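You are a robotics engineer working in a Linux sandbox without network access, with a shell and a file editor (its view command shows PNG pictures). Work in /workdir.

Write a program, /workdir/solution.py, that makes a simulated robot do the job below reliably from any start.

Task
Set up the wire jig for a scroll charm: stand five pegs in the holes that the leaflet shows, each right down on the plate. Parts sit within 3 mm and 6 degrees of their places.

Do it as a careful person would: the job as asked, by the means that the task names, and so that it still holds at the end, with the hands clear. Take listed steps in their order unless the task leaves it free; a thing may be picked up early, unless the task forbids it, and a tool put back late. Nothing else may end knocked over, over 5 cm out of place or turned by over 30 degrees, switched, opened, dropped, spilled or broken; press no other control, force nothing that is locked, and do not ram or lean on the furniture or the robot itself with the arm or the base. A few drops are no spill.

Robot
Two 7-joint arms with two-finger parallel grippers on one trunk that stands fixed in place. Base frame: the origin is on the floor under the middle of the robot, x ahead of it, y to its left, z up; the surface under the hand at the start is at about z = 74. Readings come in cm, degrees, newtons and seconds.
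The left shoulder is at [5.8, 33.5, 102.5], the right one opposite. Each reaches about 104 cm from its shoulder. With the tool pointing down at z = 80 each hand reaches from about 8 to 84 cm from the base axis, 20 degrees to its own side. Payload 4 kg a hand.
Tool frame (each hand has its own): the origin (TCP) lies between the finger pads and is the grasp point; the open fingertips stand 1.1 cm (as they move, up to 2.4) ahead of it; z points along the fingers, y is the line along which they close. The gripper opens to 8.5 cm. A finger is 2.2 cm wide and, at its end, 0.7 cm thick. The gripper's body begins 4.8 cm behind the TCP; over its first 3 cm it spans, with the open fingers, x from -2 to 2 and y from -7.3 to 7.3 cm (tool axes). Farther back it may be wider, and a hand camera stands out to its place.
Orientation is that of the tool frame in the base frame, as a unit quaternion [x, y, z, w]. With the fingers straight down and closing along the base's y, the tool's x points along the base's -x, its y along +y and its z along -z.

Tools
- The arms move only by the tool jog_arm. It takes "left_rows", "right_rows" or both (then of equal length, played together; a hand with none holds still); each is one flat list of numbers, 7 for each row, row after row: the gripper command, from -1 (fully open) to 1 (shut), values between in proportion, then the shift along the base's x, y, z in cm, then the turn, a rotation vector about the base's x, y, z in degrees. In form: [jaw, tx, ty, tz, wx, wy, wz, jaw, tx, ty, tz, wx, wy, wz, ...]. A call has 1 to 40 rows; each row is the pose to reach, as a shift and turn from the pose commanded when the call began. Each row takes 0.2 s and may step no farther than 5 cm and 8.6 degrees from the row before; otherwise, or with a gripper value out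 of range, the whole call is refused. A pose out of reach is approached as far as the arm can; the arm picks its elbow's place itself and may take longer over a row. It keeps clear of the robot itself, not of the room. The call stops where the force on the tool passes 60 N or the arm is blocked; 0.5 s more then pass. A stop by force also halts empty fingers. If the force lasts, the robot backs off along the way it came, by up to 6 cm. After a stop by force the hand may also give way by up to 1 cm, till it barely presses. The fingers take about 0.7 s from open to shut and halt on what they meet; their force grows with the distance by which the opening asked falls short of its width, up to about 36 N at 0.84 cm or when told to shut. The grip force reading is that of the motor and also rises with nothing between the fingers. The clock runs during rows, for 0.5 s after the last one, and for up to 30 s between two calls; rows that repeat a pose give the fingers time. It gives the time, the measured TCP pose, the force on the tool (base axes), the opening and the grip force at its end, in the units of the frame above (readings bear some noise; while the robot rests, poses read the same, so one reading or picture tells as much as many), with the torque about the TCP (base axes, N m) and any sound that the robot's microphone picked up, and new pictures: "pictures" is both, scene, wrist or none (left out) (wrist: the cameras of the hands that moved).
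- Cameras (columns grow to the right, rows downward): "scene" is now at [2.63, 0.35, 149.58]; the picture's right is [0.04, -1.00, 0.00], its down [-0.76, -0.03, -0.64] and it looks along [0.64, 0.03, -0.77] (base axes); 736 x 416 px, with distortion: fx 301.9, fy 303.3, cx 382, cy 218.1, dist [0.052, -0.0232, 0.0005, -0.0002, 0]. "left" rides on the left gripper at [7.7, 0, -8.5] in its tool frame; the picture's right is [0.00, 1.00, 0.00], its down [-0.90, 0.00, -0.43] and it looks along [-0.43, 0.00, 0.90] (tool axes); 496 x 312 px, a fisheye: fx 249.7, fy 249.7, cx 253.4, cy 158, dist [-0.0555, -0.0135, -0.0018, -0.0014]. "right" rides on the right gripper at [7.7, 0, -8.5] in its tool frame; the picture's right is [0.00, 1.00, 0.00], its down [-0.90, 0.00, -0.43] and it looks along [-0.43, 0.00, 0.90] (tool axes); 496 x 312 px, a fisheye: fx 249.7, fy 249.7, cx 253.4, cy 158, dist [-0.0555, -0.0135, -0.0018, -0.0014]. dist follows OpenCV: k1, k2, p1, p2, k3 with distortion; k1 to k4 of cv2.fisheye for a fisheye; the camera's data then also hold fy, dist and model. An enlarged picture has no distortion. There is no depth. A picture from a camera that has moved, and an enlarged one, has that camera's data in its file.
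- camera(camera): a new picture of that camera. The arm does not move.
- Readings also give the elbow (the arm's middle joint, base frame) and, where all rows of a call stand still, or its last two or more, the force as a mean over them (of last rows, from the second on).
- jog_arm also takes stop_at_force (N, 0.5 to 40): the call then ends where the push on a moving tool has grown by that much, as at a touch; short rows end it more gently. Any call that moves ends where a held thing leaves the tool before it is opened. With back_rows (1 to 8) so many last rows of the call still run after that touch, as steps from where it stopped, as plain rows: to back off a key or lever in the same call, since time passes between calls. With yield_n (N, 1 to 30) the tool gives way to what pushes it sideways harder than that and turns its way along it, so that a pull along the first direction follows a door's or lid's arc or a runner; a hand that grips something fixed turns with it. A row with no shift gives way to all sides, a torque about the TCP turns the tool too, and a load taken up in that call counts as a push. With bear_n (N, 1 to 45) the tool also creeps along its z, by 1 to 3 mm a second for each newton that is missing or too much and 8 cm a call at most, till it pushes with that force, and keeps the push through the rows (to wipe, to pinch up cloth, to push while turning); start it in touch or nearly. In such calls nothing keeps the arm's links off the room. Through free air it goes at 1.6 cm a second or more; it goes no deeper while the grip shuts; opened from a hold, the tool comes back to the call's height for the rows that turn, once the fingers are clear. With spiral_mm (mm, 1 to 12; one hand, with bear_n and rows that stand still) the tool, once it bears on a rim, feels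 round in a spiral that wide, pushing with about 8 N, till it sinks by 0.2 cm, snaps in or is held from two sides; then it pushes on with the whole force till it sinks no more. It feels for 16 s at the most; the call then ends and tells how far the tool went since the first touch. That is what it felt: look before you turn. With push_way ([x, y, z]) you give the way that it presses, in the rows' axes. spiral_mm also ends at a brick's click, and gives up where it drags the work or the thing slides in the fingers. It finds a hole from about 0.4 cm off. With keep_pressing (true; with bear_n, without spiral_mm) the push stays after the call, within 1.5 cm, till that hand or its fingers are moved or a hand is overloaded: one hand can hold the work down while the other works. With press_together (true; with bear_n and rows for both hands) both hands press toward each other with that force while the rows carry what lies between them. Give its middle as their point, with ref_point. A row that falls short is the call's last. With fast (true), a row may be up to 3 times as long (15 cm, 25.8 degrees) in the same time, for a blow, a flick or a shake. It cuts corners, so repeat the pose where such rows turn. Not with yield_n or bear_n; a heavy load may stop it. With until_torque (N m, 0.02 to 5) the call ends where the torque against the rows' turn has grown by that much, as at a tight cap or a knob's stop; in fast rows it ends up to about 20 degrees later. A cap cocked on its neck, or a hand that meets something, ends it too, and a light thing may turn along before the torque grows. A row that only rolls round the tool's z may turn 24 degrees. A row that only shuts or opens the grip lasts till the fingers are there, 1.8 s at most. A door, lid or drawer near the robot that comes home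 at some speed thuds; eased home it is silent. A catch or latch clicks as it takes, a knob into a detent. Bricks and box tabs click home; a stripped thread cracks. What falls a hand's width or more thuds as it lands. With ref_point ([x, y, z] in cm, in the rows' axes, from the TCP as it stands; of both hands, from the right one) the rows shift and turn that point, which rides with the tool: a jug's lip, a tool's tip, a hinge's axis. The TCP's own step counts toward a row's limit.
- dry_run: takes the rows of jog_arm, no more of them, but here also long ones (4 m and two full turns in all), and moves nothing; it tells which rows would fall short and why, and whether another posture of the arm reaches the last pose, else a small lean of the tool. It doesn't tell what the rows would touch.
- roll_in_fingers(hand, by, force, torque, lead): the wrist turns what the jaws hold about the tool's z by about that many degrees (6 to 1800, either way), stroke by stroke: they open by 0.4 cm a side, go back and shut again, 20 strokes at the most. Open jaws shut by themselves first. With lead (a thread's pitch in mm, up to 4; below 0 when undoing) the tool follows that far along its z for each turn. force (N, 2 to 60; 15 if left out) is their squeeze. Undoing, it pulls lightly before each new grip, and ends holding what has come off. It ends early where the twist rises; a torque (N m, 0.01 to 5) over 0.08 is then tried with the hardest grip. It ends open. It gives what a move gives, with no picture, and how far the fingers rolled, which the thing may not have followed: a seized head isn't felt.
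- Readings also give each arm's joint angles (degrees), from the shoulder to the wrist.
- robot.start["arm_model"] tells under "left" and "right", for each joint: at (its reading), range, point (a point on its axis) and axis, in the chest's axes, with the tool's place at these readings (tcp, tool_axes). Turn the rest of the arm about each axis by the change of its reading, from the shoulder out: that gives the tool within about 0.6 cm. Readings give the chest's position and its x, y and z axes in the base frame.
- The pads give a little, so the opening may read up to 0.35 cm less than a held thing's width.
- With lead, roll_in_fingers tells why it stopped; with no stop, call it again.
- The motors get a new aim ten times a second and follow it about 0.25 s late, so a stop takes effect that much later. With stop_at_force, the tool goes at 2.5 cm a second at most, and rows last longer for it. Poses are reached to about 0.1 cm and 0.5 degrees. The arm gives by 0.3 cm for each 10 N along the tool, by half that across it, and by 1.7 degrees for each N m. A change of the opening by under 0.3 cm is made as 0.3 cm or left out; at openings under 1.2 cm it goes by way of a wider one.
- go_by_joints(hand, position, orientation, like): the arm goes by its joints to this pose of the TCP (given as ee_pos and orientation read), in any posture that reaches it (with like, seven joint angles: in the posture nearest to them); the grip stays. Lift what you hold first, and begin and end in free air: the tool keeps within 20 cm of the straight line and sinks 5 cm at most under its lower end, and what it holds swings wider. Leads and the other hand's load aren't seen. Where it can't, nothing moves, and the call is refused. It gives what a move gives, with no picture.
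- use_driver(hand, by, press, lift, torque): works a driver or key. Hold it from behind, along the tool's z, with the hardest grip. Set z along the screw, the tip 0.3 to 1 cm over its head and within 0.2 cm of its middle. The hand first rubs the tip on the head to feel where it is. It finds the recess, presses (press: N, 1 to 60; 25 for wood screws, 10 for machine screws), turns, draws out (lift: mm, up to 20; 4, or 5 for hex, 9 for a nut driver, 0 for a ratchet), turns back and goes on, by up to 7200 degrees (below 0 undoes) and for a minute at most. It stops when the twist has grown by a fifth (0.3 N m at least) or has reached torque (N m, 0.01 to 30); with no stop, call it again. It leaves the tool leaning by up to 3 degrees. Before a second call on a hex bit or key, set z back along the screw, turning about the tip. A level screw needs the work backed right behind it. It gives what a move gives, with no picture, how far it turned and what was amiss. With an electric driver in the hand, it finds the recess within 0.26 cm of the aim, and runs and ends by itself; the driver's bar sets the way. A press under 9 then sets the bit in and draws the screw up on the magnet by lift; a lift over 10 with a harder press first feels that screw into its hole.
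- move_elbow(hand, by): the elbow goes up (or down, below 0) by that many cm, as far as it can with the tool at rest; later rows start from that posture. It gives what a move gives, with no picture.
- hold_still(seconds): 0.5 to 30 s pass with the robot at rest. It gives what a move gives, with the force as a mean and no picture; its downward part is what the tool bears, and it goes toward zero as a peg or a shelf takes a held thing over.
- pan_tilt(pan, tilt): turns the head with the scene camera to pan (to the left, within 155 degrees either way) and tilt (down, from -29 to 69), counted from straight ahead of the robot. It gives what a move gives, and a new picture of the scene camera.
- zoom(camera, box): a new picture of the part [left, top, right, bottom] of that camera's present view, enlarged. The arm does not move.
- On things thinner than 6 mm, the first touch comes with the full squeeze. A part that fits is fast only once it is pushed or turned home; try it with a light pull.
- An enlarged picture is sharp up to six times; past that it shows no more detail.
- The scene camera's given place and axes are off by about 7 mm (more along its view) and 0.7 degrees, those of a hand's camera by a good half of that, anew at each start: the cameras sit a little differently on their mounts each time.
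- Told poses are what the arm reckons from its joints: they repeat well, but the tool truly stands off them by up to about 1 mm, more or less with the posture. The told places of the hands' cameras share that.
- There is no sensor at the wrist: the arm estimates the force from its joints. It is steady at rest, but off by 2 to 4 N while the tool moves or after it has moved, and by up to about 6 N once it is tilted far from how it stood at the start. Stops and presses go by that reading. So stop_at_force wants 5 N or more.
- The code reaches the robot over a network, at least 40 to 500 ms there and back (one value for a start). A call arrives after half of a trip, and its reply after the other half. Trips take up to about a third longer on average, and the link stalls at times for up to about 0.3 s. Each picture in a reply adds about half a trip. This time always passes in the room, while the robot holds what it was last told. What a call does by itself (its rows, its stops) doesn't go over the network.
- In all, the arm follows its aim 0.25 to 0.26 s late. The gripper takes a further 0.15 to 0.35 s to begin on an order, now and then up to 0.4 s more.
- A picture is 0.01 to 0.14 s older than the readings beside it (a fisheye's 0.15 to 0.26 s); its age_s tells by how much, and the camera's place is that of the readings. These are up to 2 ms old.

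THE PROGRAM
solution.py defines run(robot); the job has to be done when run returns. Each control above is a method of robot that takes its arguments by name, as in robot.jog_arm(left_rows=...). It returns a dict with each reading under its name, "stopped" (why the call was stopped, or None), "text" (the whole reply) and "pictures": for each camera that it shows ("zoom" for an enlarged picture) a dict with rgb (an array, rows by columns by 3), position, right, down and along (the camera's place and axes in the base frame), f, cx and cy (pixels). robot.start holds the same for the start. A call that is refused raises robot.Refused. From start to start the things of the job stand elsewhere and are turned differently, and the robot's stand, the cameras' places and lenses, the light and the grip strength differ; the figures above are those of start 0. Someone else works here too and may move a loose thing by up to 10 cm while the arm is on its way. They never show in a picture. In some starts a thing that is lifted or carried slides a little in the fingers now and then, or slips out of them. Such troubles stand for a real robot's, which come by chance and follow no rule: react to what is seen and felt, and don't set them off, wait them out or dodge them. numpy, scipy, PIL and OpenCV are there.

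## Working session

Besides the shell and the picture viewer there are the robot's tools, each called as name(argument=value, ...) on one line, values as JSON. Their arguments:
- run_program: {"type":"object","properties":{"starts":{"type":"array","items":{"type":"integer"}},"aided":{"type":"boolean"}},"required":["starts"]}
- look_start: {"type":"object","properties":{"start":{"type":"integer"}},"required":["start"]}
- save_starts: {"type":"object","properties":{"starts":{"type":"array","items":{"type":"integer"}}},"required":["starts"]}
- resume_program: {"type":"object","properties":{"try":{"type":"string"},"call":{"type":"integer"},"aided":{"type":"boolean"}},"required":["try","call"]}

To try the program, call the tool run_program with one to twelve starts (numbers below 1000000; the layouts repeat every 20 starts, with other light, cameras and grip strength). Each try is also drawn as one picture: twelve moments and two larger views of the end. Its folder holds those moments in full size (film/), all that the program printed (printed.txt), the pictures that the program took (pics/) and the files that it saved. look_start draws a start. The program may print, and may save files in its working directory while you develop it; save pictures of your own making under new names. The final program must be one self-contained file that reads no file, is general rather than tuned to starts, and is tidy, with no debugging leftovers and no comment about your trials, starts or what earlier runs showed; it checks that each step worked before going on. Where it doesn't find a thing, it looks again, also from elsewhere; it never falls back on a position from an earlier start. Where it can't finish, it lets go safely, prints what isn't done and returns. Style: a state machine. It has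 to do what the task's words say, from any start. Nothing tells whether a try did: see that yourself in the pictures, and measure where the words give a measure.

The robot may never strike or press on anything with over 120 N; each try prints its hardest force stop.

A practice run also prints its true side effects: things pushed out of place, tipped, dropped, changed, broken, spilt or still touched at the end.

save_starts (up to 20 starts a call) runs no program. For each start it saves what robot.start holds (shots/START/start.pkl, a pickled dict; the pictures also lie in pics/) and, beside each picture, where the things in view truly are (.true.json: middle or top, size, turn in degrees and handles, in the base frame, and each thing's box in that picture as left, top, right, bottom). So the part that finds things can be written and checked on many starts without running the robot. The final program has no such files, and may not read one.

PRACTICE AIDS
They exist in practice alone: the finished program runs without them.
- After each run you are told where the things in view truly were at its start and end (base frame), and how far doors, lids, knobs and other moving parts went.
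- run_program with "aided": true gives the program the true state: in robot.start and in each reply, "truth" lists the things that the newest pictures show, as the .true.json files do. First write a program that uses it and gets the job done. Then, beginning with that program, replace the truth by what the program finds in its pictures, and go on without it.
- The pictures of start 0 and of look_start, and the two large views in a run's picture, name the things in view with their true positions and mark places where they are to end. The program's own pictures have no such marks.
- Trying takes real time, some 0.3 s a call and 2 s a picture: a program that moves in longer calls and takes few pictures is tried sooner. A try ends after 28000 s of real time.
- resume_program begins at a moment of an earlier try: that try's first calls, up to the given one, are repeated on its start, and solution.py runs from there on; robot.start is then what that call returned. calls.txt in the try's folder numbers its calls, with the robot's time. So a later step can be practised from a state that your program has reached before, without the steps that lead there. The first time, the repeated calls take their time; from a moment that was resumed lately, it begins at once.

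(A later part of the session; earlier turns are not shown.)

run_program(starts=[0], aided=true)

```text
start 0: the program ran to its end; ended at 15 s after 9 calls; force stops 0; side effects: none; picture: runs/003_start0/film.png
truly, at the start (base frame, cm): red jig peg middle [61.6, -32.8, 76.3], turned -107.0 degrees; blue jig peg middle [65.8, 25.7, 76.3], turned -120.0 degrees; green jig peg middle [65.1, -21.3, 76.3], turned -107.0 degrees; yellow jig peg middle [68.8, 30.9, 76.3], turned -120.0 degrees; black jig peg middle [62.8, 20.5, 76.3], turned -120.0 degrees; purple jig peg middle [63.3, -27.0, 76.3], turned -107.0 degrees; peg block middle [63.3, -27.0, 74.9], turned -107.0 degrees; peg block middle [65.8, 25.7, 74.9], turned -120.0 degrees
truly, at the end (base frame, cm): red jig peg middle [61.6, -32.8, 76.3], turned -107.0 degrees; blue jig peg middle [65.8, 25.7, 76.3], turned -120.0 degrees; green jig peg middle [65.1, -21.3, 76.3], turned -107.0 degrees; yellow jig peg middle [68.8, 30.9, 76.3], turned -120.0 degrees; black jig peg middle [62.8, 20.5, 76.3], turned -120.0 degrees; purple jig peg middle [63.3, -27.0, 76.3], turned -107.0 degrees; peg block middle [63.3, -27.0, 74.9], turned -107.0 degrees; peg block middle [65.8, 25.7, 74.9], turned -120.0 degrees; leaflet middle [91.0, 13.8, 87.3], turned -70.0 degrees
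 -107.0, 'tilt': 0, 'foot_top_z': [74.0, 75.8]}, {'name': 'peg block', 'centre': [65.8, 25.7, 74.9], 'size': [18.0, 5.0, 1.8], 'yaw': -120.0, 'tilt': 0, 'foot_top_z': [74.0, 75.8]}]
t: 9.6
left_ee_pos: [45.02, 40.01, 104.06]
left_orientation: [0.0, 1.0, 0.0, 0.001]
left_force: [0.2, 0.1, 0.0]
left_moment: [0.09, -0.19, -0.16]
left_finger_gap: 8.52
left_finger_force: 0.0
left_joint angles: [-57.9, 28.6, -73.3, 91.4, 27.7, 80.8, 162.0]
left_elbow: [15.6, 50.2, 139.71]
right_ee_pos: [64.93, 0.06, 92.05]
right_orientation: [0.0, 1.0, -0.001, -0.001]
right_force: [0.5, 0.5, -0.2]
right_moment: [-0.16, 0.06, -0.14]
right_finger_gap: 8.52
right_finger_force: 0.1
right_joint angles: [20.1, 63.9, -43.0, 31.1, 37.8, 92.4, 139.3]
right_elbow: [41.49, -20.78, 121.41]
right joints allow a turn about the tool's z of: [330.0, -40.0]
chest position: [0.01, -0.0, 102.5]
chest axes: [[1.0, 0.0, 0.0], [0.0, 1.0, 0.0], [0.0, 0.0, 1.0]]
head pan, tilt: [2.5, 49.9]
[{'name': 'red jig peg', 'centre': [61.6, -32.8, 76.3], 'size': [3.0, 3.0, 3.0], 'yaw': -107.0, 'tilt': 0, 'foot_top_z': [74.7, 77.8]}, {'name': 'blue jig peg', 'centre': [65.8, 25.7, 76.3], 'size': [2.4, 2.4, 3.0], 'yaw': -120.0, 'tilt': 0, 'foot_top_z': [74.7, 77.8]}, {'name': 'green jig peg', 'centre': [65.1, -21.3, 76.3], 'size': [2.0, 2.0, 3.0], 'yaw': -107.0, 'tilt': 0, 'foot_top_z': [74.7, 77.8]}, {'name': 'yellow jig peg', 'centre': [68.8, 30.9, 76.3], 'size': [1.6, 1.6, 3.0], 'yaw': -120.0, 'tilt': 0, 'foot_top_z': [74.7, 77.8]}, {'name': 'black jig peg', 'centre': [62.8, 20.5, 76.3], 'size': [1.3, 1.3, 3.0], 'yaw': -120.0, 'tilt': 0, 'foot_top_z': [74.7, 77.8]}, {'name': 'leaflet', 'centre': [91.0, 13.8, 87.3], 'size': [42.0, 19.3, 26.5], 'yaw': -70.0, 'tilt': 0, 'foot_top_z': [74.0, 100.5]}, {'name': 'peg block', 'centre':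 [65.8, 25.7, 74.9], 'size': [18.0, 5.0, 1.8], 'yaw': -120.0, 'tilt': 0, 'foot_top_z': [74.0, 75.8]}, {'name': 'purple jig peg', 'centre': [63.3, -27.0, 76.3], 'size': [2.7, 2.7, 3.0], 'yaw': -107.0, 'tilt': 0, 'foot_top_z': [74.7, 77.8]}, {'name': 'peg block', 'centre': [63.3, -27.0, 74.9], 'size': [18.0, 5.0, 1.8], 'yaw': -107.0, 'tilt': 0, 'foot_top_z': [74.0, 75.8]}]
2.16 times; it has an f, cx and cy of its own
{'position': array([5.7200e+01, 5.0000e-02, 1.0042e+02]), 'right': array([ 1.0e-04,  1.0e+00, -1.1e-03]), 'down': array([9.023e-01, 4.000e-04, 4.310e-01]), 'along': array([ 0.431 , -0.001 , -0.9023]), 'f': 539.5, 'cx': 257.7, 'cy': 320.6, 'age_s': 0.245, 'rgb': (496, 496, 3)}
```

```bash
cd /workdir; ls runs/003_start0 runs/003_start0/pics; cat runs/003_start0/calls.txt | cut -c1-200; grep -n "times" runs/003_start0/printed.txt; for f in runs/003_start0/pics/*zoom*.json; do echo $f; cat $f | cut -c1-400; echo; done
```

```text
runs/003_start0:
calls.txt
film
film.png
pics
printed.txt
solution.py

runs/003_start0/pics:
000_left.json
000_left.png
000_right.json
000_right.png
000_scene.json
000_scene.png
001_left.json
001_left.png
001_right.json
001_right.png
001_scene.json
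001_scene.png
002_zoom.json
002_zoom.png
003_zoom.json
003_zoom.png
004_zoom.json
004_zoom.png
005_zoom.json
005_zoom.png
006_right.json
006_right.png
006_scene.json
006_scene.png
007_zoom.json
007_zoom.png
008_right.json
008_right.png
008_scene.json
008_scene.png
009_zoom.json
009_zoom.png
1 2.7 s jog_arm
2 3.9 s zoom
3 4.6 s zoom
4 5.2 s zoom
5 5.9 s zoom
6 9.6 s jog_arm
7 10.4 s zoom
8 13.6 s jog_arm
9 14.5 s zoom
25:3.01 times; it has an f, cx and cy of its own
51:2.16 times; it has an f, cx and cy of its own
runs/003_start0/pics/002_zoom.json
{"position": [2.63, 0.35, 149.58], "right": [0.043, -0.9991, 0.0], "down": [-0.7645, -0.0329, -0.6438], "along": [0.6432, 0.0277, -0.7652], "f": 910.1, "cx": 367.9, "cy": 428.2, "age_s": 0.036}

runs/003_start0/pics/003_zoom.json
{"position": [2.63, 0.35, 149.58], "right": [0.043, -0.9991, 0.0], "down": [-0.7645, -0.0329, -0.6438], "along": [0.6432, 0.0277, -0.7652], "f": 1855.8, "cx": 367.9, "cy": 486.2, "age_s": 0.035}

runs/003_start0/pics/004_zoom.json
{"position": [2.63, 0.35, 149.58], "right": [0.043, -0.9991, 0.0], "down": [-0.7645, -0.0329, -0.6438], "along": [0.6432, 0.0277, -0.7652], "f": 1858.3, "cx": 367.9, "cy": 789.9, "age_s": 0.037}

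runs/003_start0/pics/005_zoom.json
{"position": [2.63, 0.35, 149.58], "right": [0.043, -0.9991, 0.0], "down": [-0.7645, -0.0329, -0.6438], "along": [0.6432, 0.0277, -0.7652], "f": 1803.8, "cx": 314.4, "cy": 232.1, "age_s": 0.046}

runs/003_start0/pics/007_zoom.json
{"position": [57.2, 0.05, 100.42], "right": [0.0001, 1.0, -0.0011], "down": [0.9023, 0.0004, 0.431], "along": [0.431, -0.001, -0.9023], "f": 539.5, "cx": 257.7, "cy": 320.6, "age_s": 0.245}

runs/003_start0/pics/009_zoom.json
{"position": [57.27, -20.84, 94.4], "right": [-0.0002, 1.0, -0.0005], "down": [0.9023, 0.0003, 0.4312], "along": [0.4312, -0.0004, -0.9023], "f": 551.8, "cx": 257.6, "cy": 216.0, "age_s": 0.255}
```

View /workdir/runs/003_start0/film.png

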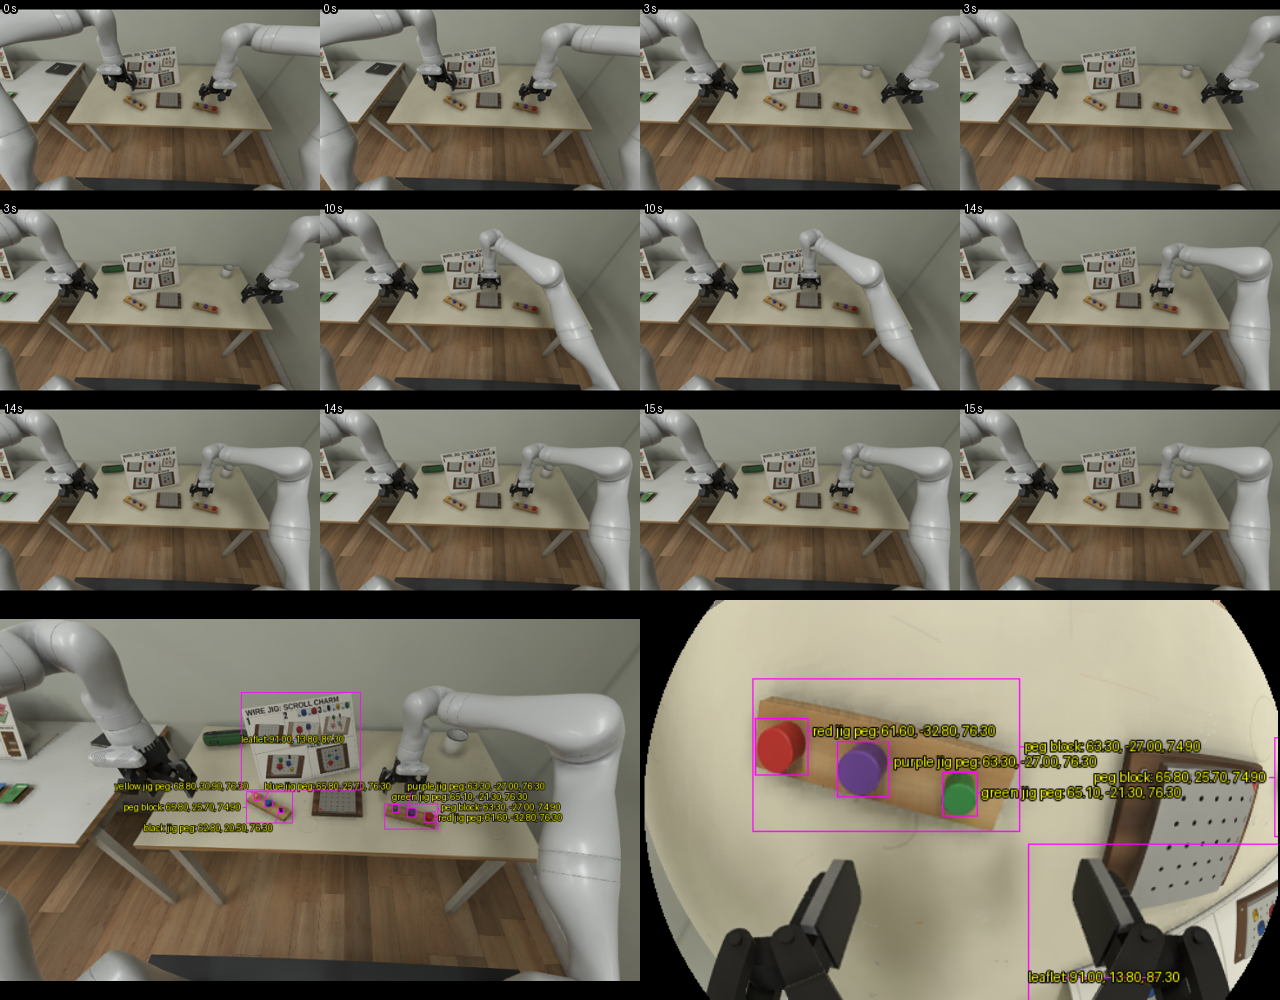

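View /workdir/runs/003_start0/pics/002_zoom.png

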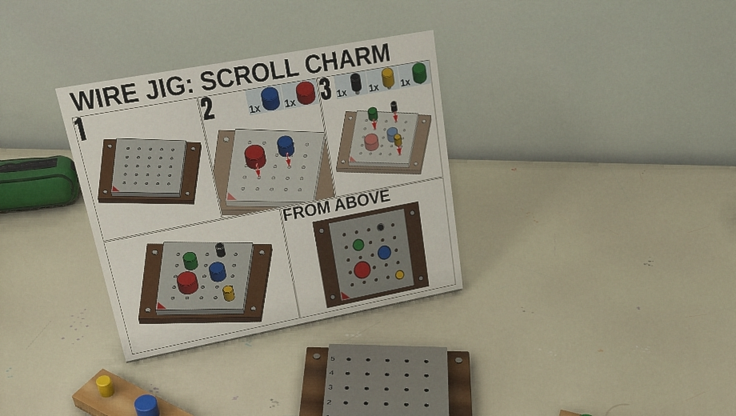

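View /workdir/runs/003_start0/pics/003_zoom.png

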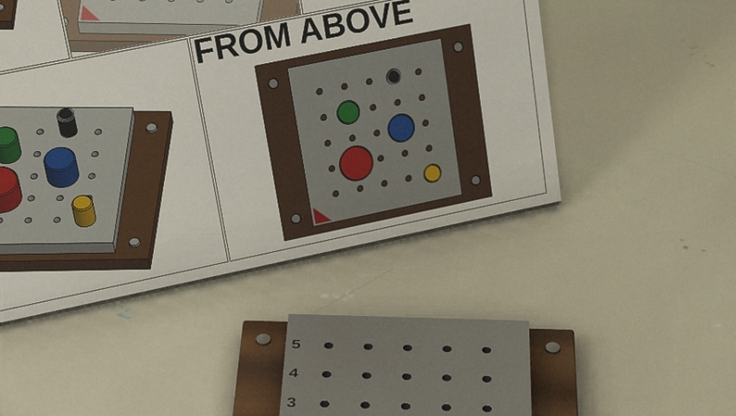

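View /workdir/runs/003_start0/pics/004_zoom.png

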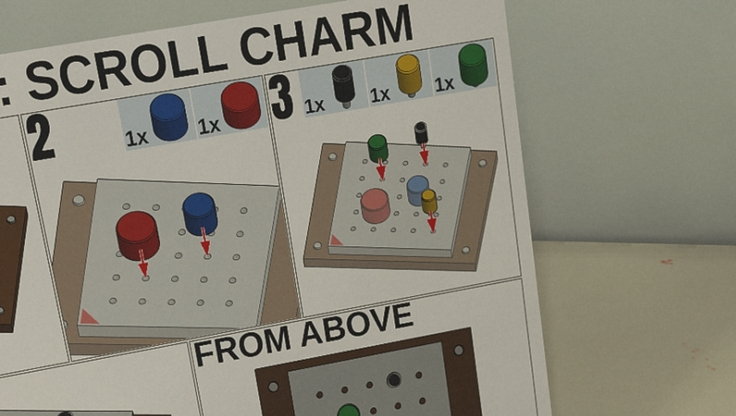

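View /workdir/runs/003_start0/pics/007_zoom.png

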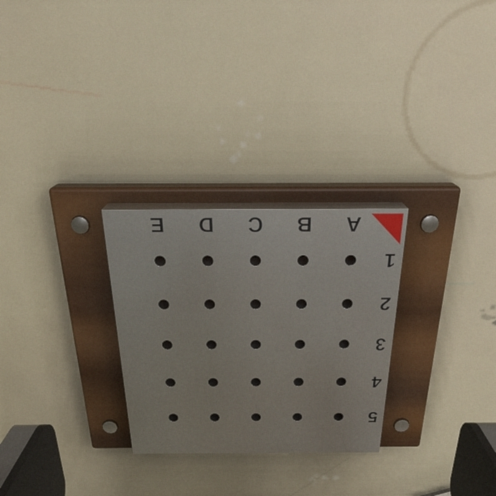

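View /workdir/runs/003_start0/pics/006_right.png

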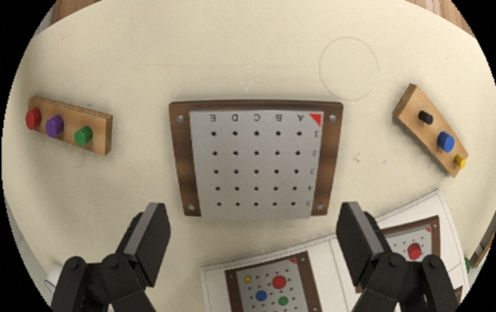

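```bash
cd /workdir; cat > solution.py <<'EOF'
import numpy as np, cv2, pickle, os
from scipy.spatial.transform import Rotation as Rot

def proj(p, X):
    R=np.array([p['right'],p['down'],p['along']])
    c=(np.array(X)-p['position'])@R.T
    return np.array([p['cx']+p['f']*c[0]/c[2], p['cy']+p['f']*c[1]/c[2]])

def rows(d, w=(0,0,0), jaw=-1, n=None):
    d=np.array(d,float); w=np.array(w,float)
    n=n or int(max(np.linalg.norm(d)/4, np.linalg.norm(w)/8,1))+1
    return [float(v) for i in range(1,n+1) for v in [jaw,*(d*i/n),*(w*i/n)]]

def run(robot):
    s=robot.start
    L=np.array(s['left_ee_pos']); R=np.array(s['right_ee_pos'])
    r=robot.jog_arm(left_rows=rows(np.array([42,42,104])-L,n=10), right_rows=rows(np.array([42,-42,104])-R,n=10))
    r=robot.pan_tilt(pan=0,tilt=45)
    p=r['pictures']['scene']
    u=proj(p,[88,0,85])
    r=robot.zoom(camera='scene',box=[int(u[0]-125),int(u[1]-70),int(u[0]+125),int(u[1]+70)])
    c=[t for t in r['truth'] if t['name']=='leaflet']
    u=proj(p,[66,0,76])
    r=robot.zoom(camera='scene',box=[int(u[0]-140),int(u[1]-70),int(u[0]+140),int(u[1]+70)])
    if c:
        u=proj(p,c[0]['centre'])
        r=robot.zoom(camera='scene',box=[int(u[0]-90),int(u[1]-45),int(u[0]+90),int(u[1]+57)])
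        print(c[0]['centre'],c[0]['yaw'])
EOF
```

```text
(no output)
```

run_program(starts=[1,2,3,4,5,6,7,8,9,10], aided=true)

```text
start 1: the program ran to its end; ended at 4 s after 4 calls; force stops 0; side effects: none; picture: runs/004_start1/film.png
truly, at the start (base frame, cm): red jig peg middle [66.8, -34.2, 76.3], turned -75.0 degrees; blue jig peg middle [56.8, 15.1, 76.3], turned -93.0 degrees; green jig peg middle [63.6, -22.6, 76.3], turned -75.0 degrees; yellow jig peg middle [57.1, 21.1, 76.3], turned -93.0 degrees; black jig peg middle [56.5, 9.1, 76.3], turned -93.0 degrees; peg block middle [56.8, 15.1, 74.9], turned -93.0 degrees; purple jig peg middle [65.2, -28.4, 76.3], turned -75.0 degrees; peg block middle [65.2, -28.4, 74.9], turned -75.0 degrees
truly, at the end (base frame, cm): red jig peg middle [66.8, -34.2, 76.3], turned -75.0 degrees; blue jig peg middle [56.8, 15.1, 76.3], turned -93.0 degrees; green jig peg middle [63.6, -22.6, 76.3], turned -75.0 degrees; yellow jig peg middle [57.1, 21.1, 76.3], turned -93.0 degrees; black jig peg middle [56.5, 9.1, 76.3], turned -93.0 degrees; purple jig peg middle [65.2, -28.4, 76.3], turned -75.0 degrees; peg block middle [65.2, -28.4, 74.9], turned -75.0 degrees; peg block middle [56.8, 15.1, 74.9], turned -93.0 degrees

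start 2: the program ran to its end; ended at 4 s after 4 calls; force stops 0; side effects: none; picture: runs/004_start2/film.png
truly, at the start (base frame, cm): red jig peg middle [72.9, -27.4, 76.3], turned -84.0 degrees; blue jig peg middle [61.5, 22.4, 76.3], turned -92.0 degrees; green jig peg middle [71.6, -15.4, 76.3], turned -84.0 degrees; yellow jig peg middle [61.7, 28.4, 76.3], turned -92.0 degrees; black jig peg middle [61.3, 16.4, 76.3], turned -92.0 degrees; peg block middle [61.5, 22.4, 74.9], turned -92.0 degrees; purple jig peg middle [72.3, -21.4, 76.3], turned -84.0 degrees; peg block middle [72.3, -21.4, 74.9], turned -84.0 degrees
truly, at the end (base frame, cm): red jig peg middle [72.9, -27.4, 76.3], turned -84.0 degrees; blue jig peg middle [61.5, 22.4, 76.3], turned -92.0 degrees; green jig peg middle [71.6, -15.4, 76.3], turned -84.0 degrees; yellow jig peg middle [61.7, 28.4, 76.3], turned -92.0 degrees; black jig peg middle [61.3, 16.4, 76.3], turned -92.0 degrees; peg block middle [61.5, 22.4, 74.9], turned -92.0 degrees

start 3: the program ran to its end; ended at 4 s after 4 calls; force stops 0; side effects: none; picture: runs/004_start3/film.png
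truly, at the start (base frame, cm): red jig peg middle [58.6, -26.2, 76.3], turned -81.0 degrees; blue jig peg middle [66.5, 21.8, 76.3], turned -124.0 degrees; green jig peg middle [56.7, -14.4, 76.3], turned -81.0 degrees; yellow jig peg middle [69.9, 26.8, 76.3], turned -124.0 degrees; black jig peg middle [63.2, 16.8, 76.3], turned -124.0 degrees; purple jig peg middle [57.6, -20.3, 76.3], turned -81.0 degrees; peg block middle [57.6, -20.3, 74.9], turned -81.0 degrees; peg block middle [66.5, 21.8, 74.9], turned -124.0 degrees
truly, at the end (base frame, cm): red jig peg middle [58.6, -26.2, 76.3], turned -81.0 degrees; blue jig peg middle [66.5, 21.8, 76.3], turned -124.0 degrees; green jig peg middle [56.7, -14.4, 76.3], turned -81.0 degrees; yellow jig peg middle [69.9, 26.8, 76.3], turned -124.0 degrees; black jig peg middle [63.2, 16.8, 76.3], turned -124.0 degrees; purple jig peg middle [57.6, -20.3, 76.3], turned -81.0 degrees; peg block middle [57.6, -20.3, 74.9], turned -81.0 degrees; peg block middle [66.5, 21.8, 74.9], turned -124.0 degrees

start 4: the program ran to its end; ended at 4 s after 4 calls; force stops 0; side effects: none; picture: runs/004_start4/film.png
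truly, at the start (base frame, cm): red jig peg middle [56.0, -26.4, 76.3], turned -107.0 degrees; blue jig peg middle [58.2, 26.4, 76.3], turned -116.0 degrees; green jig peg middle [59.5, -14.9, 76.3], turned -107.0 degrees; yellow jig peg middle [60.8, 31.8, 76.3], turned -116.0 degrees; black jig peg middle [55.5, 21.0, 76.3], turned -116.0 degrees; purple jig peg middle [57.7, -20.6, 76.3], turned -107.0 degrees; peg block middle [57.7, -20.6, 74.9], turned -107.0 degrees; peg block middle [58.2, 26.4, 74.9], turned -116.0 degrees
truly, at the end (base frame, cm): red jig peg middle [56.0, -26.4, 76.3], turned -107.0 degrees; blue jig peg middle [58.2, 26.4, 76.3], turned -116.0 degrees; green jig peg middle [59.5, -14.9, 76.3], turned -107.0 degrees; yellow jig peg middle [60.8, 31.8, 76.3], turned -116.0 degrees; black jig peg middle [55.5, 21.0, 76.3], turned -116.0 degrees; peg block middle [58.2, 26.4, 74.9], turned -116.0 degrees; purple jig peg middle [57.7, -20.6, 76.3], turned -107.0 degrees; peg block middle [57.7, -20.6, 74.9], turned -107.0 degrees

start 5: the program ran to its end; ended at 5 s after 4 calls; force stops 0; side effects: none; picture: runs/004_start5/film.png
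truly, at the start (base frame, cm): red jig peg middle [72.3, -32.3, 76.3], turned -53.0 degrees; blue jig peg middle [58.4, 19.1, 76.3], turned -96.0 degrees; green jig peg middle [65.1, -22.7, 76.3], turned -53.0 degrees; yellow jig peg middle [59.1, 25.1, 76.3], turned -96.0 degrees; black jig peg middle [57.7, 13.2, 76.3], turned -96.0 degrees; purple jig peg middle [68.7, -27.5, 76.3], turned -53.0 degrees; peg block middle [68.7, -27.5, 74.9], turned -53.0 degrees; peg block middle [58.4, 19.1, 74.9], turned -96.0 degrees
truly, at the end (base frame, cm): red jig peg middle [72.3, -32.3, 76.3], turned -53.0 degrees; blue jig peg middle [58.4, 19.1, 76.3], turned -96.0 degrees; green jig peg middle [65.1, -22.7, 76.3], turned -53.0 degrees; yellow jig peg middle [59.1, 25.1, 76.3], turned -96.0 degrees; black jig peg middle [57.7, 13.2, 76.3], turned -96.0 degrees; peg block middle [58.4, 19.1, 74.9], turned -96.0 degrees; purple jig peg middle [68.7, -27.5, 76.3], turned -53.0 degrees; peg block middle [68.7, -27.5, 74.9], turned -53.0 degrees

start 6: the program ran to its end; ended at 7 s after 4 calls; force stops 0; side effects: none; picture: runs/004_start6/film.png
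truly, at the start (base frame, cm): red jig peg middle [70.0, -27.2, 76.3], turned -100.0 degrees; blue jig peg middle [60.2, 25.5, 76.3], turned -82.0 degrees; green jig peg middle [72.0, -15.4, 76.3], turned -100.0 degrees; yellow jig peg middle [59.4, 31.4, 76.3], turned -82.0 degrees; black jig peg middle [61.0, 19.5, 76.3], turned -82.0 degrees; peg block middle [60.2, 25.5, 74.9], turned -82.0 degrees; purple jig peg middle [71.0, -21.3, 76.3], turned -100.0 degrees; peg block middle [71.0, -21.3, 74.9], turned -100.0 degrees
truly, at the end (base frame, cm): red jig peg middle [70.0, -27.2, 76.3], turned -100.0 degrees; blue jig peg middle [60.2, 25.5, 76.3], turned -82.0 degrees; green jig peg middle [72.0, -15.4, 76.3], turned -100.0 degrees; yellow jig peg middle [59.4, 31.4, 76.3], turned -82.0 degrees; black jig peg middle [61.0, 19.5, 76.3], turned -82.0 degrees; peg block middle [60.2, 25.5, 74.9], turned -82.0 degrees; purple jig peg middle [71.0, -21.3, 76.3], turned -100.0 degrees

start 7: the program ran to its end; ended at 6 s after 4 calls; force stops 0; side effects: none; picture: runs/004_start7/film.png
truly, at the start (base frame, cm): red jig peg middle [64.5, -28.9, 76.3], turned -53.0 degrees; blue jig peg middle [66.5, 26.3, 76.3], turned -109.0 degrees; green jig peg middle [57.3, -19.3, 76.3], turned -53.0 degrees; yellow jig peg middle [68.5, 32.0, 76.3], turned -109.0 degrees; black jig peg middle [64.6, 20.6, 76.3], turned -109.0 degrees; purple jig peg middle [60.9, -24.1, 76.3], turned -53.0 degrees; peg block middle [60.9, -24.1, 74.9], turned -53.0 degrees; peg block middle [66.5, 26.3, 74.9], turned -109.0 degrees
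truly, at the end (base frame, cm): red jig peg middle [64.5, -28.9, 76.3], turned -53.0 degrees; blue jig peg middle [66.5, 26.3, 76.3], turned -109.0 degrees; green jig peg middle [57.3, -19.3, 76.3], turned -53.0 degrees; yellow jig peg middle [68.5, 32.0, 76.3], turned -109.0 degrees; black jig peg middle [64.6, 20.6, 76.3], turned -109.0 degrees; purple jig peg middle [60.9, -24.1, 76.3], turned -53.0 degrees; peg block middle [60.9, -24.1, 74.9], turned -53.0 degrees; peg block middle [66.5, 26.3, 74.9], turned -109.0 degrees

start 8: the program ran to its end; ended at 4 s after 4 calls; force stops 0; side effects: none; picture: runs/004_start8/film.png
truly, at the start (base frame, cm): red jig peg middle [71.3, -30.9, 76.3], turned -87.0 degrees; blue jig peg middle [66.2, 28.2, 76.3], turned -120.0 degrees; green jig peg middle [70.5, -18.9, 76.3], turned -87.0 degrees; yellow jig peg middle [69.2, 33.4, 76.3], turned -120.0 degrees; black jig peg middle [63.2, 23.0, 76.3], turned -120.0 degrees; peg block middle [66.2, 28.2, 74.9], turned -120.0 degrees; purple jig peg middle [70.9, -24.9, 76.3], turned -87.0 degrees; peg block middle [70.9, -24.9, 74.9], turned -87.0 degrees
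truly, at the end (base frame, cm): red jig peg middle [71.3, -30.9, 76.3], turned -87.0 degrees; blue jig peg middle [66.2, 28.2, 76.3], turned -120.0 degrees; green jig peg middle [70.5, -18.9, 76.3], turned -87.0 degrees; yellow jig peg middle [69.2, 33.4, 76.3], turned -120.0 degrees; black jig peg middle [63.2, 23.0, 76.3], turned -120.0 degrees; peg block middle [66.2, 28.2, 74.9], turned -120.0 degrees; purple jig peg middle [70.9, -24.9, 76.3], turned -87.0 degrees; peg block middle [70.9, -24.9, 74.9], turned -87.0 degrees

start 9: the program ran to its end; ended at 5 s after 4 calls; force stops 0; side effects: none; picture: runs/004_start9/film.png
truly, at the start (base frame, cm): red jig peg middle [58.4, -23.4, 76.3], turned -87.0 degrees; blue jig peg middle [62.8, 21.0, 76.3], turned -57.0 degrees; green jig peg middle [57.8, -11.4, 76.3], turned -87.0 degrees; yellow jig peg middle [59.5, 26.1, 76.3], turned -57.0 degrees; black jig peg middle [66.1, 16.0, 76.3], turned -57.0 degrees; purple jig peg middle [58.1, -17.4, 76.3], turned -87.0 degrees; peg block middle [58.1, -17.4, 74.9], turned -87.0 degrees; peg block middle [62.8, 21.0, 74.9], turned -57.0 degrees
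truly, at the end (base frame, cm): red jig peg middle [58.4, -23.4, 76.3], turned -87.0 degrees; blue jig peg middle [62.8, 21.0, 76.3], turned -57.0 degrees; green jig peg middle [57.8, -11.4, 76.3], turned -87.0 degrees; yellow jig peg middle [59.5, 26.1, 76.3], turned -57.0 degrees; black jig peg middle [66.1, 16.0, 76.3], turned -57.0 degrees; purple jig peg middle [58.1, -17.4, 76.3], turned -87.0 degrees; peg block middle [58.1, -17.4, 74.9], turned -87.0 degrees; peg block middle [62.8, 21.0, 74.9], turned -57.0 degrees

start 10: the program ran to its end; ended at 4 s after 4 calls; force stops 0; side effects: none; picture: runs/004_start10/film.png
truly, at the start (base frame, cm): red jig peg middle [62.1, -20.6, 76.3], turned -62.0 degrees; blue jig peg middle [69.9, 25.8, 76.3], turned -72.0 degrees; green jig peg middle [56.5, -9.9, 76.3], turned -62.0 degrees; yellow jig peg middle [68.0, 31.5, 76.3], turned -72.0 degrees; black jig peg middle [71.7, 20.1, 76.3], turned -72.0 degrees; purple jig peg middle [59.3, -15.3, 76.3], turned -62.0 degrees; peg block middle [59.3, -15.3, 74.9], turned -62.0 degrees; peg block middle [69.9, 25.8, 74.9], turned -72.0 degrees
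truly, at the end (base frame, cm): red jig peg middle [62.1, -20.6, 76.3], turned -62.0 degrees; blue jig peg middle [69.9, 25.8, 76.3], turned -72.0 degrees; green jig peg middle [56.5, -9.9, 76.3], turned -62.0 degrees; yellow jig peg middle [68.0, 31.5, 76.3], turned -72.0 degrees; black jig peg middle [71.7, 20.1, 76.3], turned -72.0 degrees; purple jig peg middle [59.3, -15.3, 76.3], turned -62.0 degrees; peg block middle [59.3, -15.3, 74.9], turned -62.0 degrees; peg block middle [69.9, 25.8, 74.9], turned -72.0 degrees
```

```bash
cd /workdir; ls runs/004_start1/pics; python3 -c "
import cv2,numpy as np
ims=[cv2.imread(f'runs/004_start{s}/pics/003_zoom.png') for s in [1,3,5,7,9,10]]
M=np.vstack([np.hstack(ims[i*2:i*2+2]) for i in range(3)])
cv2.imwrite('pics/m.png',M)
"
```

```text
000_left.json
000_left.png
000_right.json
000_right.png
000_scene.json
000_scene.png
002_scene.json
002_scene.png
003_zoom.json
003_zoom.png
004_zoom.json
004_zoom.png
```

View /workdir/pics/m.png

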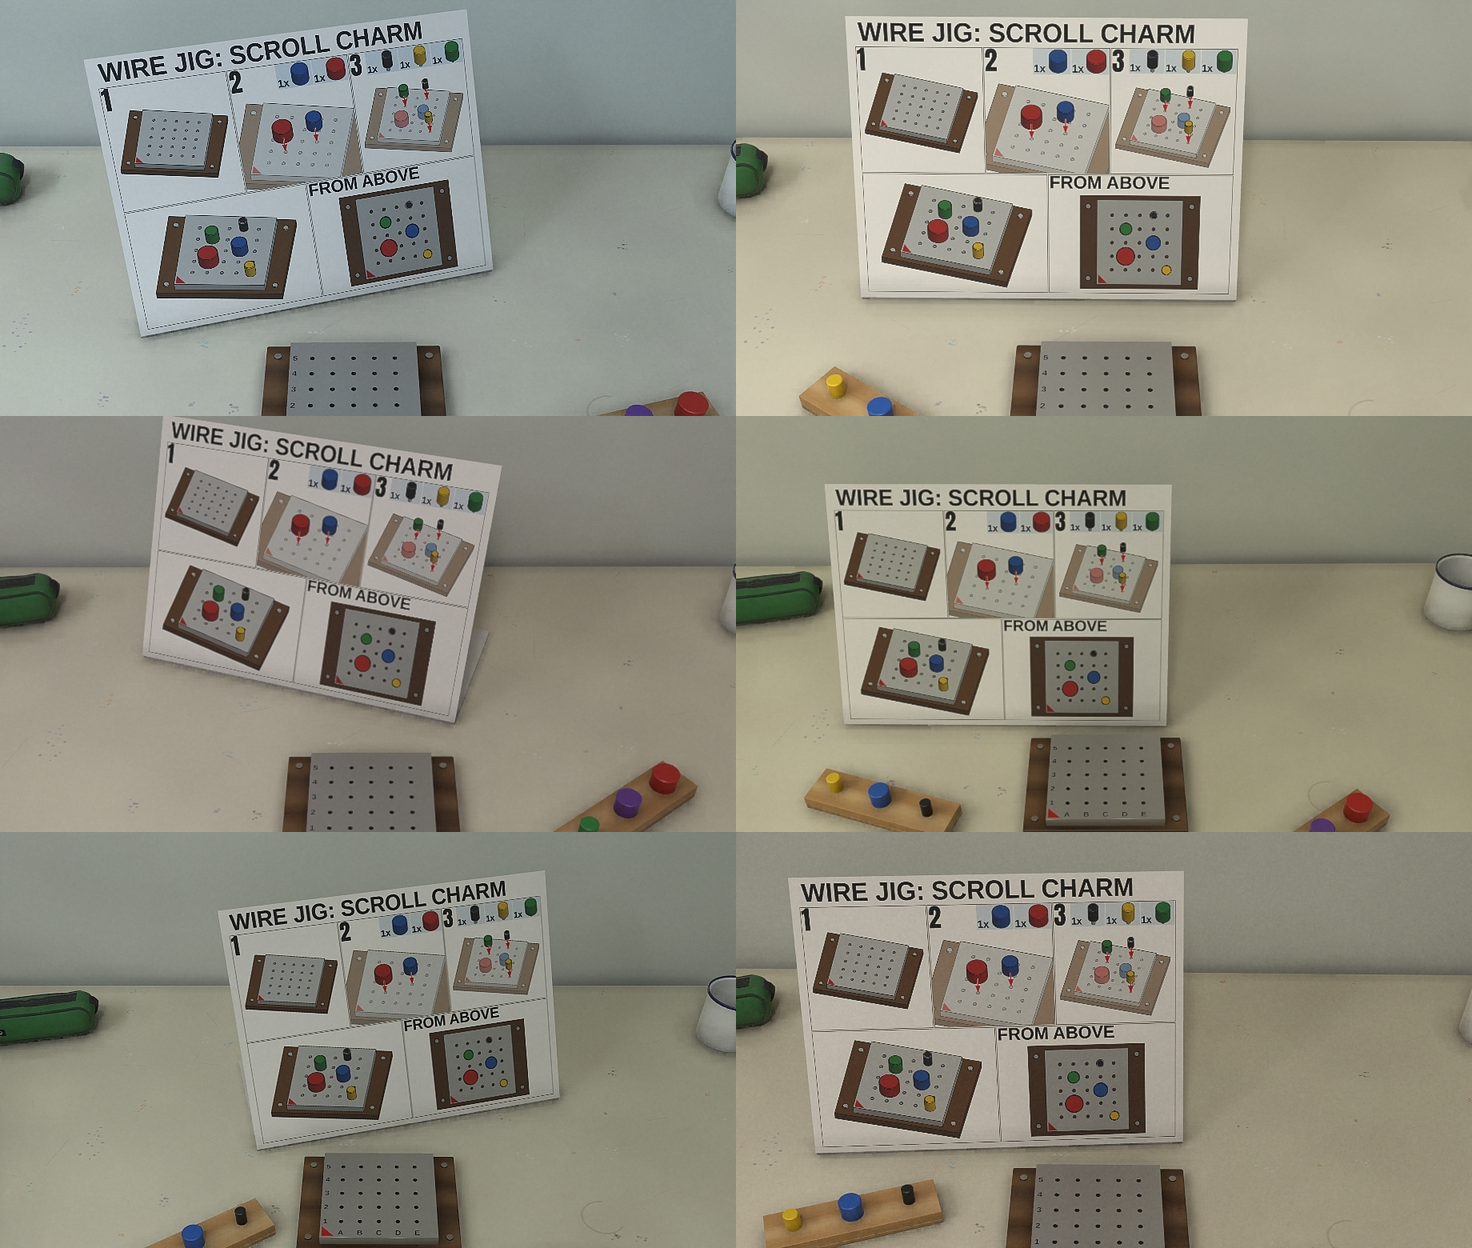

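```bash
mkdir -p /workdir/dev && cd /workdir/dev && cat > p1_view.py <<'EOF'
import cv2
import numpy as np
from scipy.optimize import least_squares
from scipy.spatial import cKDTree
from scipy.spatial.transform import Rotation

UP = np.array([0.0, 0.0, 1.0])
GRID = 5
NODES = np.array([(col, row) for row in range(GRID) for col in range(GRID)], float)


def unit(v):
    v = np.asarray(v, float)
    return v / np.linalg.norm(v, axis=-1, keepdims=True)


def turn(vector_deg):
    return Rotation.from_rotvec(np.radians(vector_deg)).as_matrix()


def turn_between(a, b):
    """Rotation vector (degrees, base axes) that takes the axes a to the axes b."""
    return np.degrees(Rotation.from_matrix(b @ a.T).as_rotvec())


class View:
    """A picture with its camera; `mount` corrects the camera's told place and axes."""

    def __init__(self, picture, mount=None):
        self.rgb = np.asarray(picture["rgb"])
        self.fx, self.fy = picture["f"], picture.get("fy", picture["f"])
        self.cx, self.cy = picture["cx"], picture["cy"]
        self.model, self.dist = picture.get("model"), picture.get("dist")
        axes = np.array([picture["right"], picture["down"], picture["along"]], float).T
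        self.told_axes = Rotation.from_matrix(axes).as_matrix()
        self.told_place = np.array(picture["position"], float)
        self.remount(np.zeros(6) if mount is None else mount)

    def remount(self, mount):
        self.place = self.told_place + self.told_axes @ mount[:3]
        self.axes = self.told_axes @ turn(mount[3:])

    def project(self, points):
        c = (np.asarray(points, float) - self.place) @ self.axes
        if self.model == "fisheye":
            r = np.maximum(np.hypot(c[..., 0], c[..., 1]), 1e-9)
            a = np.minimum(np.arctan2(r, c[..., 2]), 1.35)
            k = self.dist
            gain = a * (1 + k[0] * a**2 + k[1] * a**4 + k[2] * a**6 + k[3] * a**8) / r
            x, y = c[..., 0] * gain, c[..., 1] * gain
        else:
            depth = np.maximum(c[..., 2], 1e-3)
            x, y = c[..., 0] / depth, c[..., 1] / depth
            if self.model:
                k1, k2, p1, p2, k3 = self.dist
                s = np.minimum(x * x + y * y, 2.5)
                gain = 1 + k1 * s + k2 * s**2 + k3 * s**3
                x, y = (x * gain + 2 * p1 * x * y + p2 * (s + 2 * x * x),
                        y * gain + p1 * (s + 2 * y * y) + 2 * p2 * x * y)
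        return np.stack([self.cx + self.fx * x, self.cy + self.fy * y], -1)

    def rays(self, pixels):
        p = np.asarray(pixels, float)
        xy = np.stack([(p[..., 0] - self.cx) / self.fx, (p[..., 1] - self.cy) / self.fy], -1)
        if self.model:
            undo = cv2.fisheye.undistortPoints if self.model == "fisheye" else cv2.undistortPoints
            xy = undo(xy.reshape(-1, 1, 2), np.eye(3), np.array(self.dist, float)).reshape(xy.shape)
        return unit(np.concatenate([xy, np.ones_like(xy[..., :1])], -1) @ self.axes.T)

    def on_level(self, pixels, z):
        rays = self.rays(pixels)
        return self.place + rays * ((z - self.place[2]) / np.minimum(rays[..., 2:], -1e-3))

    def scale(self, point):
        """Pixels per cm at a point."""
        return self.fx / max((np.asarray(point) - self.place) @ self.axes[:, 2], 1.0)

    def holds(self, pixels, margin=0):
        h, w = self.rgb.shape[:2]
        p = np.asarray(pixels)
        return ((p[..., 0] >= margin) & (p[..., 0] <= w - 1 - margin)
                & (p[..., 1] >= margin) & (p[..., 1] <= h - 1 - margin))


def sample(image, pixels):
    """Interpolated picture values at an array of pixel places."""
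    p = np.asarray(pixels, np.float32)
    maps = p if p.ndim == 3 else p.reshape(1, -1, 2)
    out = cv2.remap(np.asarray(image, np.float32), maps, None, cv2.INTER_LINEAR,
                    borderMode=cv2.BORDER_REPLICATE)
    return out.reshape(p.shape[:-1] + image.shape[2:])


def disc(radius):
    size = 2 * max(int(round(radius)), 1) + 1
    return cv2.getStructuringElement(cv2.MORPH_ELLIPSE, (size, size))


def warp(homography, points):
    p = np.asarray(points, float)
    return cv2.perspectiveTransform(p.reshape(-1, 1, 2), homography).reshape(p.shape)


def dark_dots(rgb, radius):
    """Middles of small, solid, dark ellipses of roughly this radius in pixels."""
    grey = cv2.GaussianBlur(rgb.astype(np.float32).mean(2), (0, 0), max(0.15 * radius, 0.6))
    size = 2 * int(1.9 * radius + 1) + 1
    ground = cv2.morphologyEx(grey, cv2.MORPH_CLOSE, np.ones((size, size), np.uint8))
    depth = 1 - grey / np.maximum(ground, 1)
    count, labels, stats, _ = cv2.connectedComponentsWithStats((depth > 0.25).astype(np.uint8))
    dots = []
    for i in range(1, count):
        x, y, w, h, area = stats[i]
        if not 0.5 * radius**2 < area < 9 * radius**2 or max(w, h) > 4 * radius + 2:
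            continue
        if x < 2 or y < 2 or x + w > rgb.shape[1] - 2 or y + h > rgb.shape[0] - 2:
            continue
        rows, cols = np.nonzero(labels[y:y + h, x:x + w] == i)
        spread = np.linalg.eigvalsh(np.cov(np.stack([cols, rows]), bias=True) + np.eye(2) / 12)
        if area < 0.92 * 4 * np.pi * np.sqrt(spread.prod()) or spread[1] > 12 * spread[0]:
            continue
        weight = depth[y + rows, x + cols]
        weight = np.minimum(weight, 0.7 * weight.max()) - 0.24
        if weight.min() > 0:
            dots.append([x + np.average(cols, weights=weight), y + np.average(rows, weights=weight)])
    return np.array(dots).reshape(-1, 2)


def lattices(dots, least):
    """Homographies from (column, row) to pixels of the 5 x 5 grids among the dots."""
    found, used = [], np.zeros(len(dots), bool)
    if len(dots) < least:
        return found
    tree = cKDTree(dots)
    span = np.array([(i, j) for i in range(-4, 5) for j in range(-4, 5)], float)
    for seed in range(len(dots)):
        if used[seed]:
            continue
        steps = dots[tree.query(dots[seed], 5)[1][1:]] - dots[seed]
        a = steps[0]
        across = [s for s in steps[1:] if abs(unit(s) @ unit(a)) < 0.5]
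        if not across:
            continue
        b = across[0]
        if a[0] * b[1] - a[1] * b[0] > 0:
            a, b = b, a
        fit = np.array([[a[0], b[0], dots[seed, 0]], [a[1], b[1], dots[seed, 1]], [0, 0, 1]])
        step = np.linalg.norm(steps[0])
        for reach, slack in ((1, 0.18), (2, 0.18), (3, 0.14), (4, 0.1), (4, 0.06)):
            nodes = span[np.abs(span).max(1) <= reach]
            miss, index = tree.query(warp(fit, nodes))
            nodes, index = nodes[miss < slack * step], index[miss < slack * step]
            fit = cv2.findHomography(nodes, dots[index])[0] if len(nodes) >= 6 else None
            if fit is None:
                break
        if fit is None:
            continue
        inside = [((nodes >= low) & (nodes < low + GRID)).all(1) for low in NODES - 4]
        counts = np.sum(inside, 1)
        best = int(counts.argmax())
        if counts[best] >= least and (counts == counts[best]).sum() == 1:
            used[index] = True
            found.append(cv2.findHomography(nodes[inside[best]] - NODES[best] + 4, dots[index[inside[best]]])[0])
    return found


def marked_lattices(rgb, radii, least):
    """Grids with a red corner mark, numbered so that hole A1 is next to the mark."""
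    quarter = np.array([[0, -1, GRID - 1], [1, 0, 0], [0, 0, 1]], float)
    patch = np.mgrid[-1.1:-0.5:7j, -1.1:-0.5:7j].reshape(2, -1).T
    found = []
    for radius in radii:
        for fit in lattices(dark_dots(rgb, radius), least):
            turns = [fit @ np.linalg.matrix_power(quarter, k) for k in range(4)]
            colours = [sample(rgb, warp(t, patch)) + 1 for t in turns]
            red = [np.mean(c[:, 0] > 1.9 * c[:, 1:].max(1)) for c in colours]
            fit = turns[int(np.argmax(red))]
            known = any(np.abs(warp(fit, NODES) - warp(f, NODES)).max() < 5 for f in found)
            if max(red) > 0.15 and not known:
                found.append(fit)
    return found
EOF
cat > util.py <<'EOF'
import json, cv2, numpy as np, glob
def load(path):
    path=path[:-4] if path.endswith('.png') else path
    d=json.load(open(path+'.json')); d['rgb']=cv2.imread(path+'.png')[...,::-1].copy()
    return d
def save(name, rgb): cv2.imwrite('/workdir/pics/'+name, np.ascontiguousarray(np.clip(rgb,0,255).astype(np.uint8)[...,::-1]))
def montage(ims, cols, scale=1):
    h=max(i.shape[0] for i in ims); w=max(i.shape[1] for i in ims)
    rows=(len(ims)+cols-1)//cols
    M=np.zeros((rows*h,cols*w,3),np.uint8)
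    for k,i in enumerate(ims):
        if i.ndim==2: i=np.dstack([i]*3)
        M[k//cols*h:k//cols*h+i.shape[0],k%cols*w:k%cols*w+i.shape[1]]=i
    return M if scale==1 else cv2.resize(M,None,fx=scale,fy=scale,interpolation=cv2.INTER_AREA)
EOF
cat > t1.py <<'EOF'
from p1_view import *
from util import *
import time
for s in range(1,11):
    v=View(load(f'../runs/004_start{s}/pics/004_zoom'))
    t=time.time()
    L=marked_lattices(v.rgb,[1.5,2.2],18)
    out=[]
    for H in L:
        P=v.on_level(warp(H,NODES),76.5)
        ex=(P[4]-P[0]+P[24]-P[20])/8; ey=(P[20]-P[0]+P[24]-P[4])/8
        out.append((P[12,:2].round(1).tolist(),ex[:2].round(2).tolist(),ey[:2].round(2).tolist()))
    print(s,v.fx,out,round(time.time()-t,2))
    v=View(load(f'../runs/004_start{s}/pics/003_zoom'))
    L=marked_lattices(v.rgb,[1.5,2.2],15)
    print('    leaflet',v.fx,[warp(H,NODES[[0,12]]).round().tolist() for H in L])
EOF
python3 t1.py
```

```text
1 864.4 [([68.9, 1.7], [0.02, -2.17], [2.17, 0.03])] 0.05
    leaflet 966.2 []
2 749.1 [([69.1, 0.3], [-0.0, -2.16], [2.14, -0.01])] 0.04
    leaflet 837.4 [[[330.0, 393.0], [368.0, 365.0]]]
3 896.9 [([92.4, -4.0], [-0.01, -1.58], [2.45, -0.08]), ([69.7, -0.1], [-0.01, -2.18], [2.18, -0.01])] 0.04
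    leaflet 1003.1 [[[375.0, 269.0], [403.0, 242.0]]]
4 766.1 [([69.4, -0.8], [-0.02, -2.14], [2.13, -0.03])] 0.04
    leaflet 856.8 [[[336.0, 396.0], [375.0, 368.0]]]
5 820.1 [([68.8, -0.0], [0.0, -2.18], [2.16, 0.0])] 0.03
    leaflet 917.3 [[[348.0, 257.0], [376.0, 237.0]]]
6 739.2 [([70.6, -0.3], [-0.02, -2.2], [2.21, -0.02])] 0.03
    leaflet 826.5 [[[332.0, 380.0], [370.0, 352.0]]]
7 749.4 [([69.9, -0.0], [0.02, -2.18], [2.19, 0.0])] 0.03
    leaflet 837.8 [[[132.0, 156.0], [155.0, 145.0]], [[331.0, 387.0], [369.0, 358.0]], [[322.0, 284.0], [345.0, 261.0]]]
8 886.3 [([95.0, -11.8], [0.34, -1.54], [2.48, -0.05]), ([70.2, 0.5], [-0.0, -2.18], [2.17, 0.01])] 0.04
    leaflet 991.3 [[[444.0, 258.0], [468.0, 228.0]]]
9 737.3 [([69.0, -1.2], [0.0, -2.2], [2.19, -0.02])] 0.04
    leaflet 824.1 [[[340.0, 389.0], [378.0, 361.0]], [[460.0, 258.0], [480.0, 232.0]]]
10 859.8 [([70.5, 0.8], [-0.02, -2.15], [2.16, 0.01]), ([89.5, 2.1], [0.07, -1.56], [2.37, 0.07])] 0.04
    leaflet 961.8 [[[325.0, 285.0], [351.0, 258.0]]]
```

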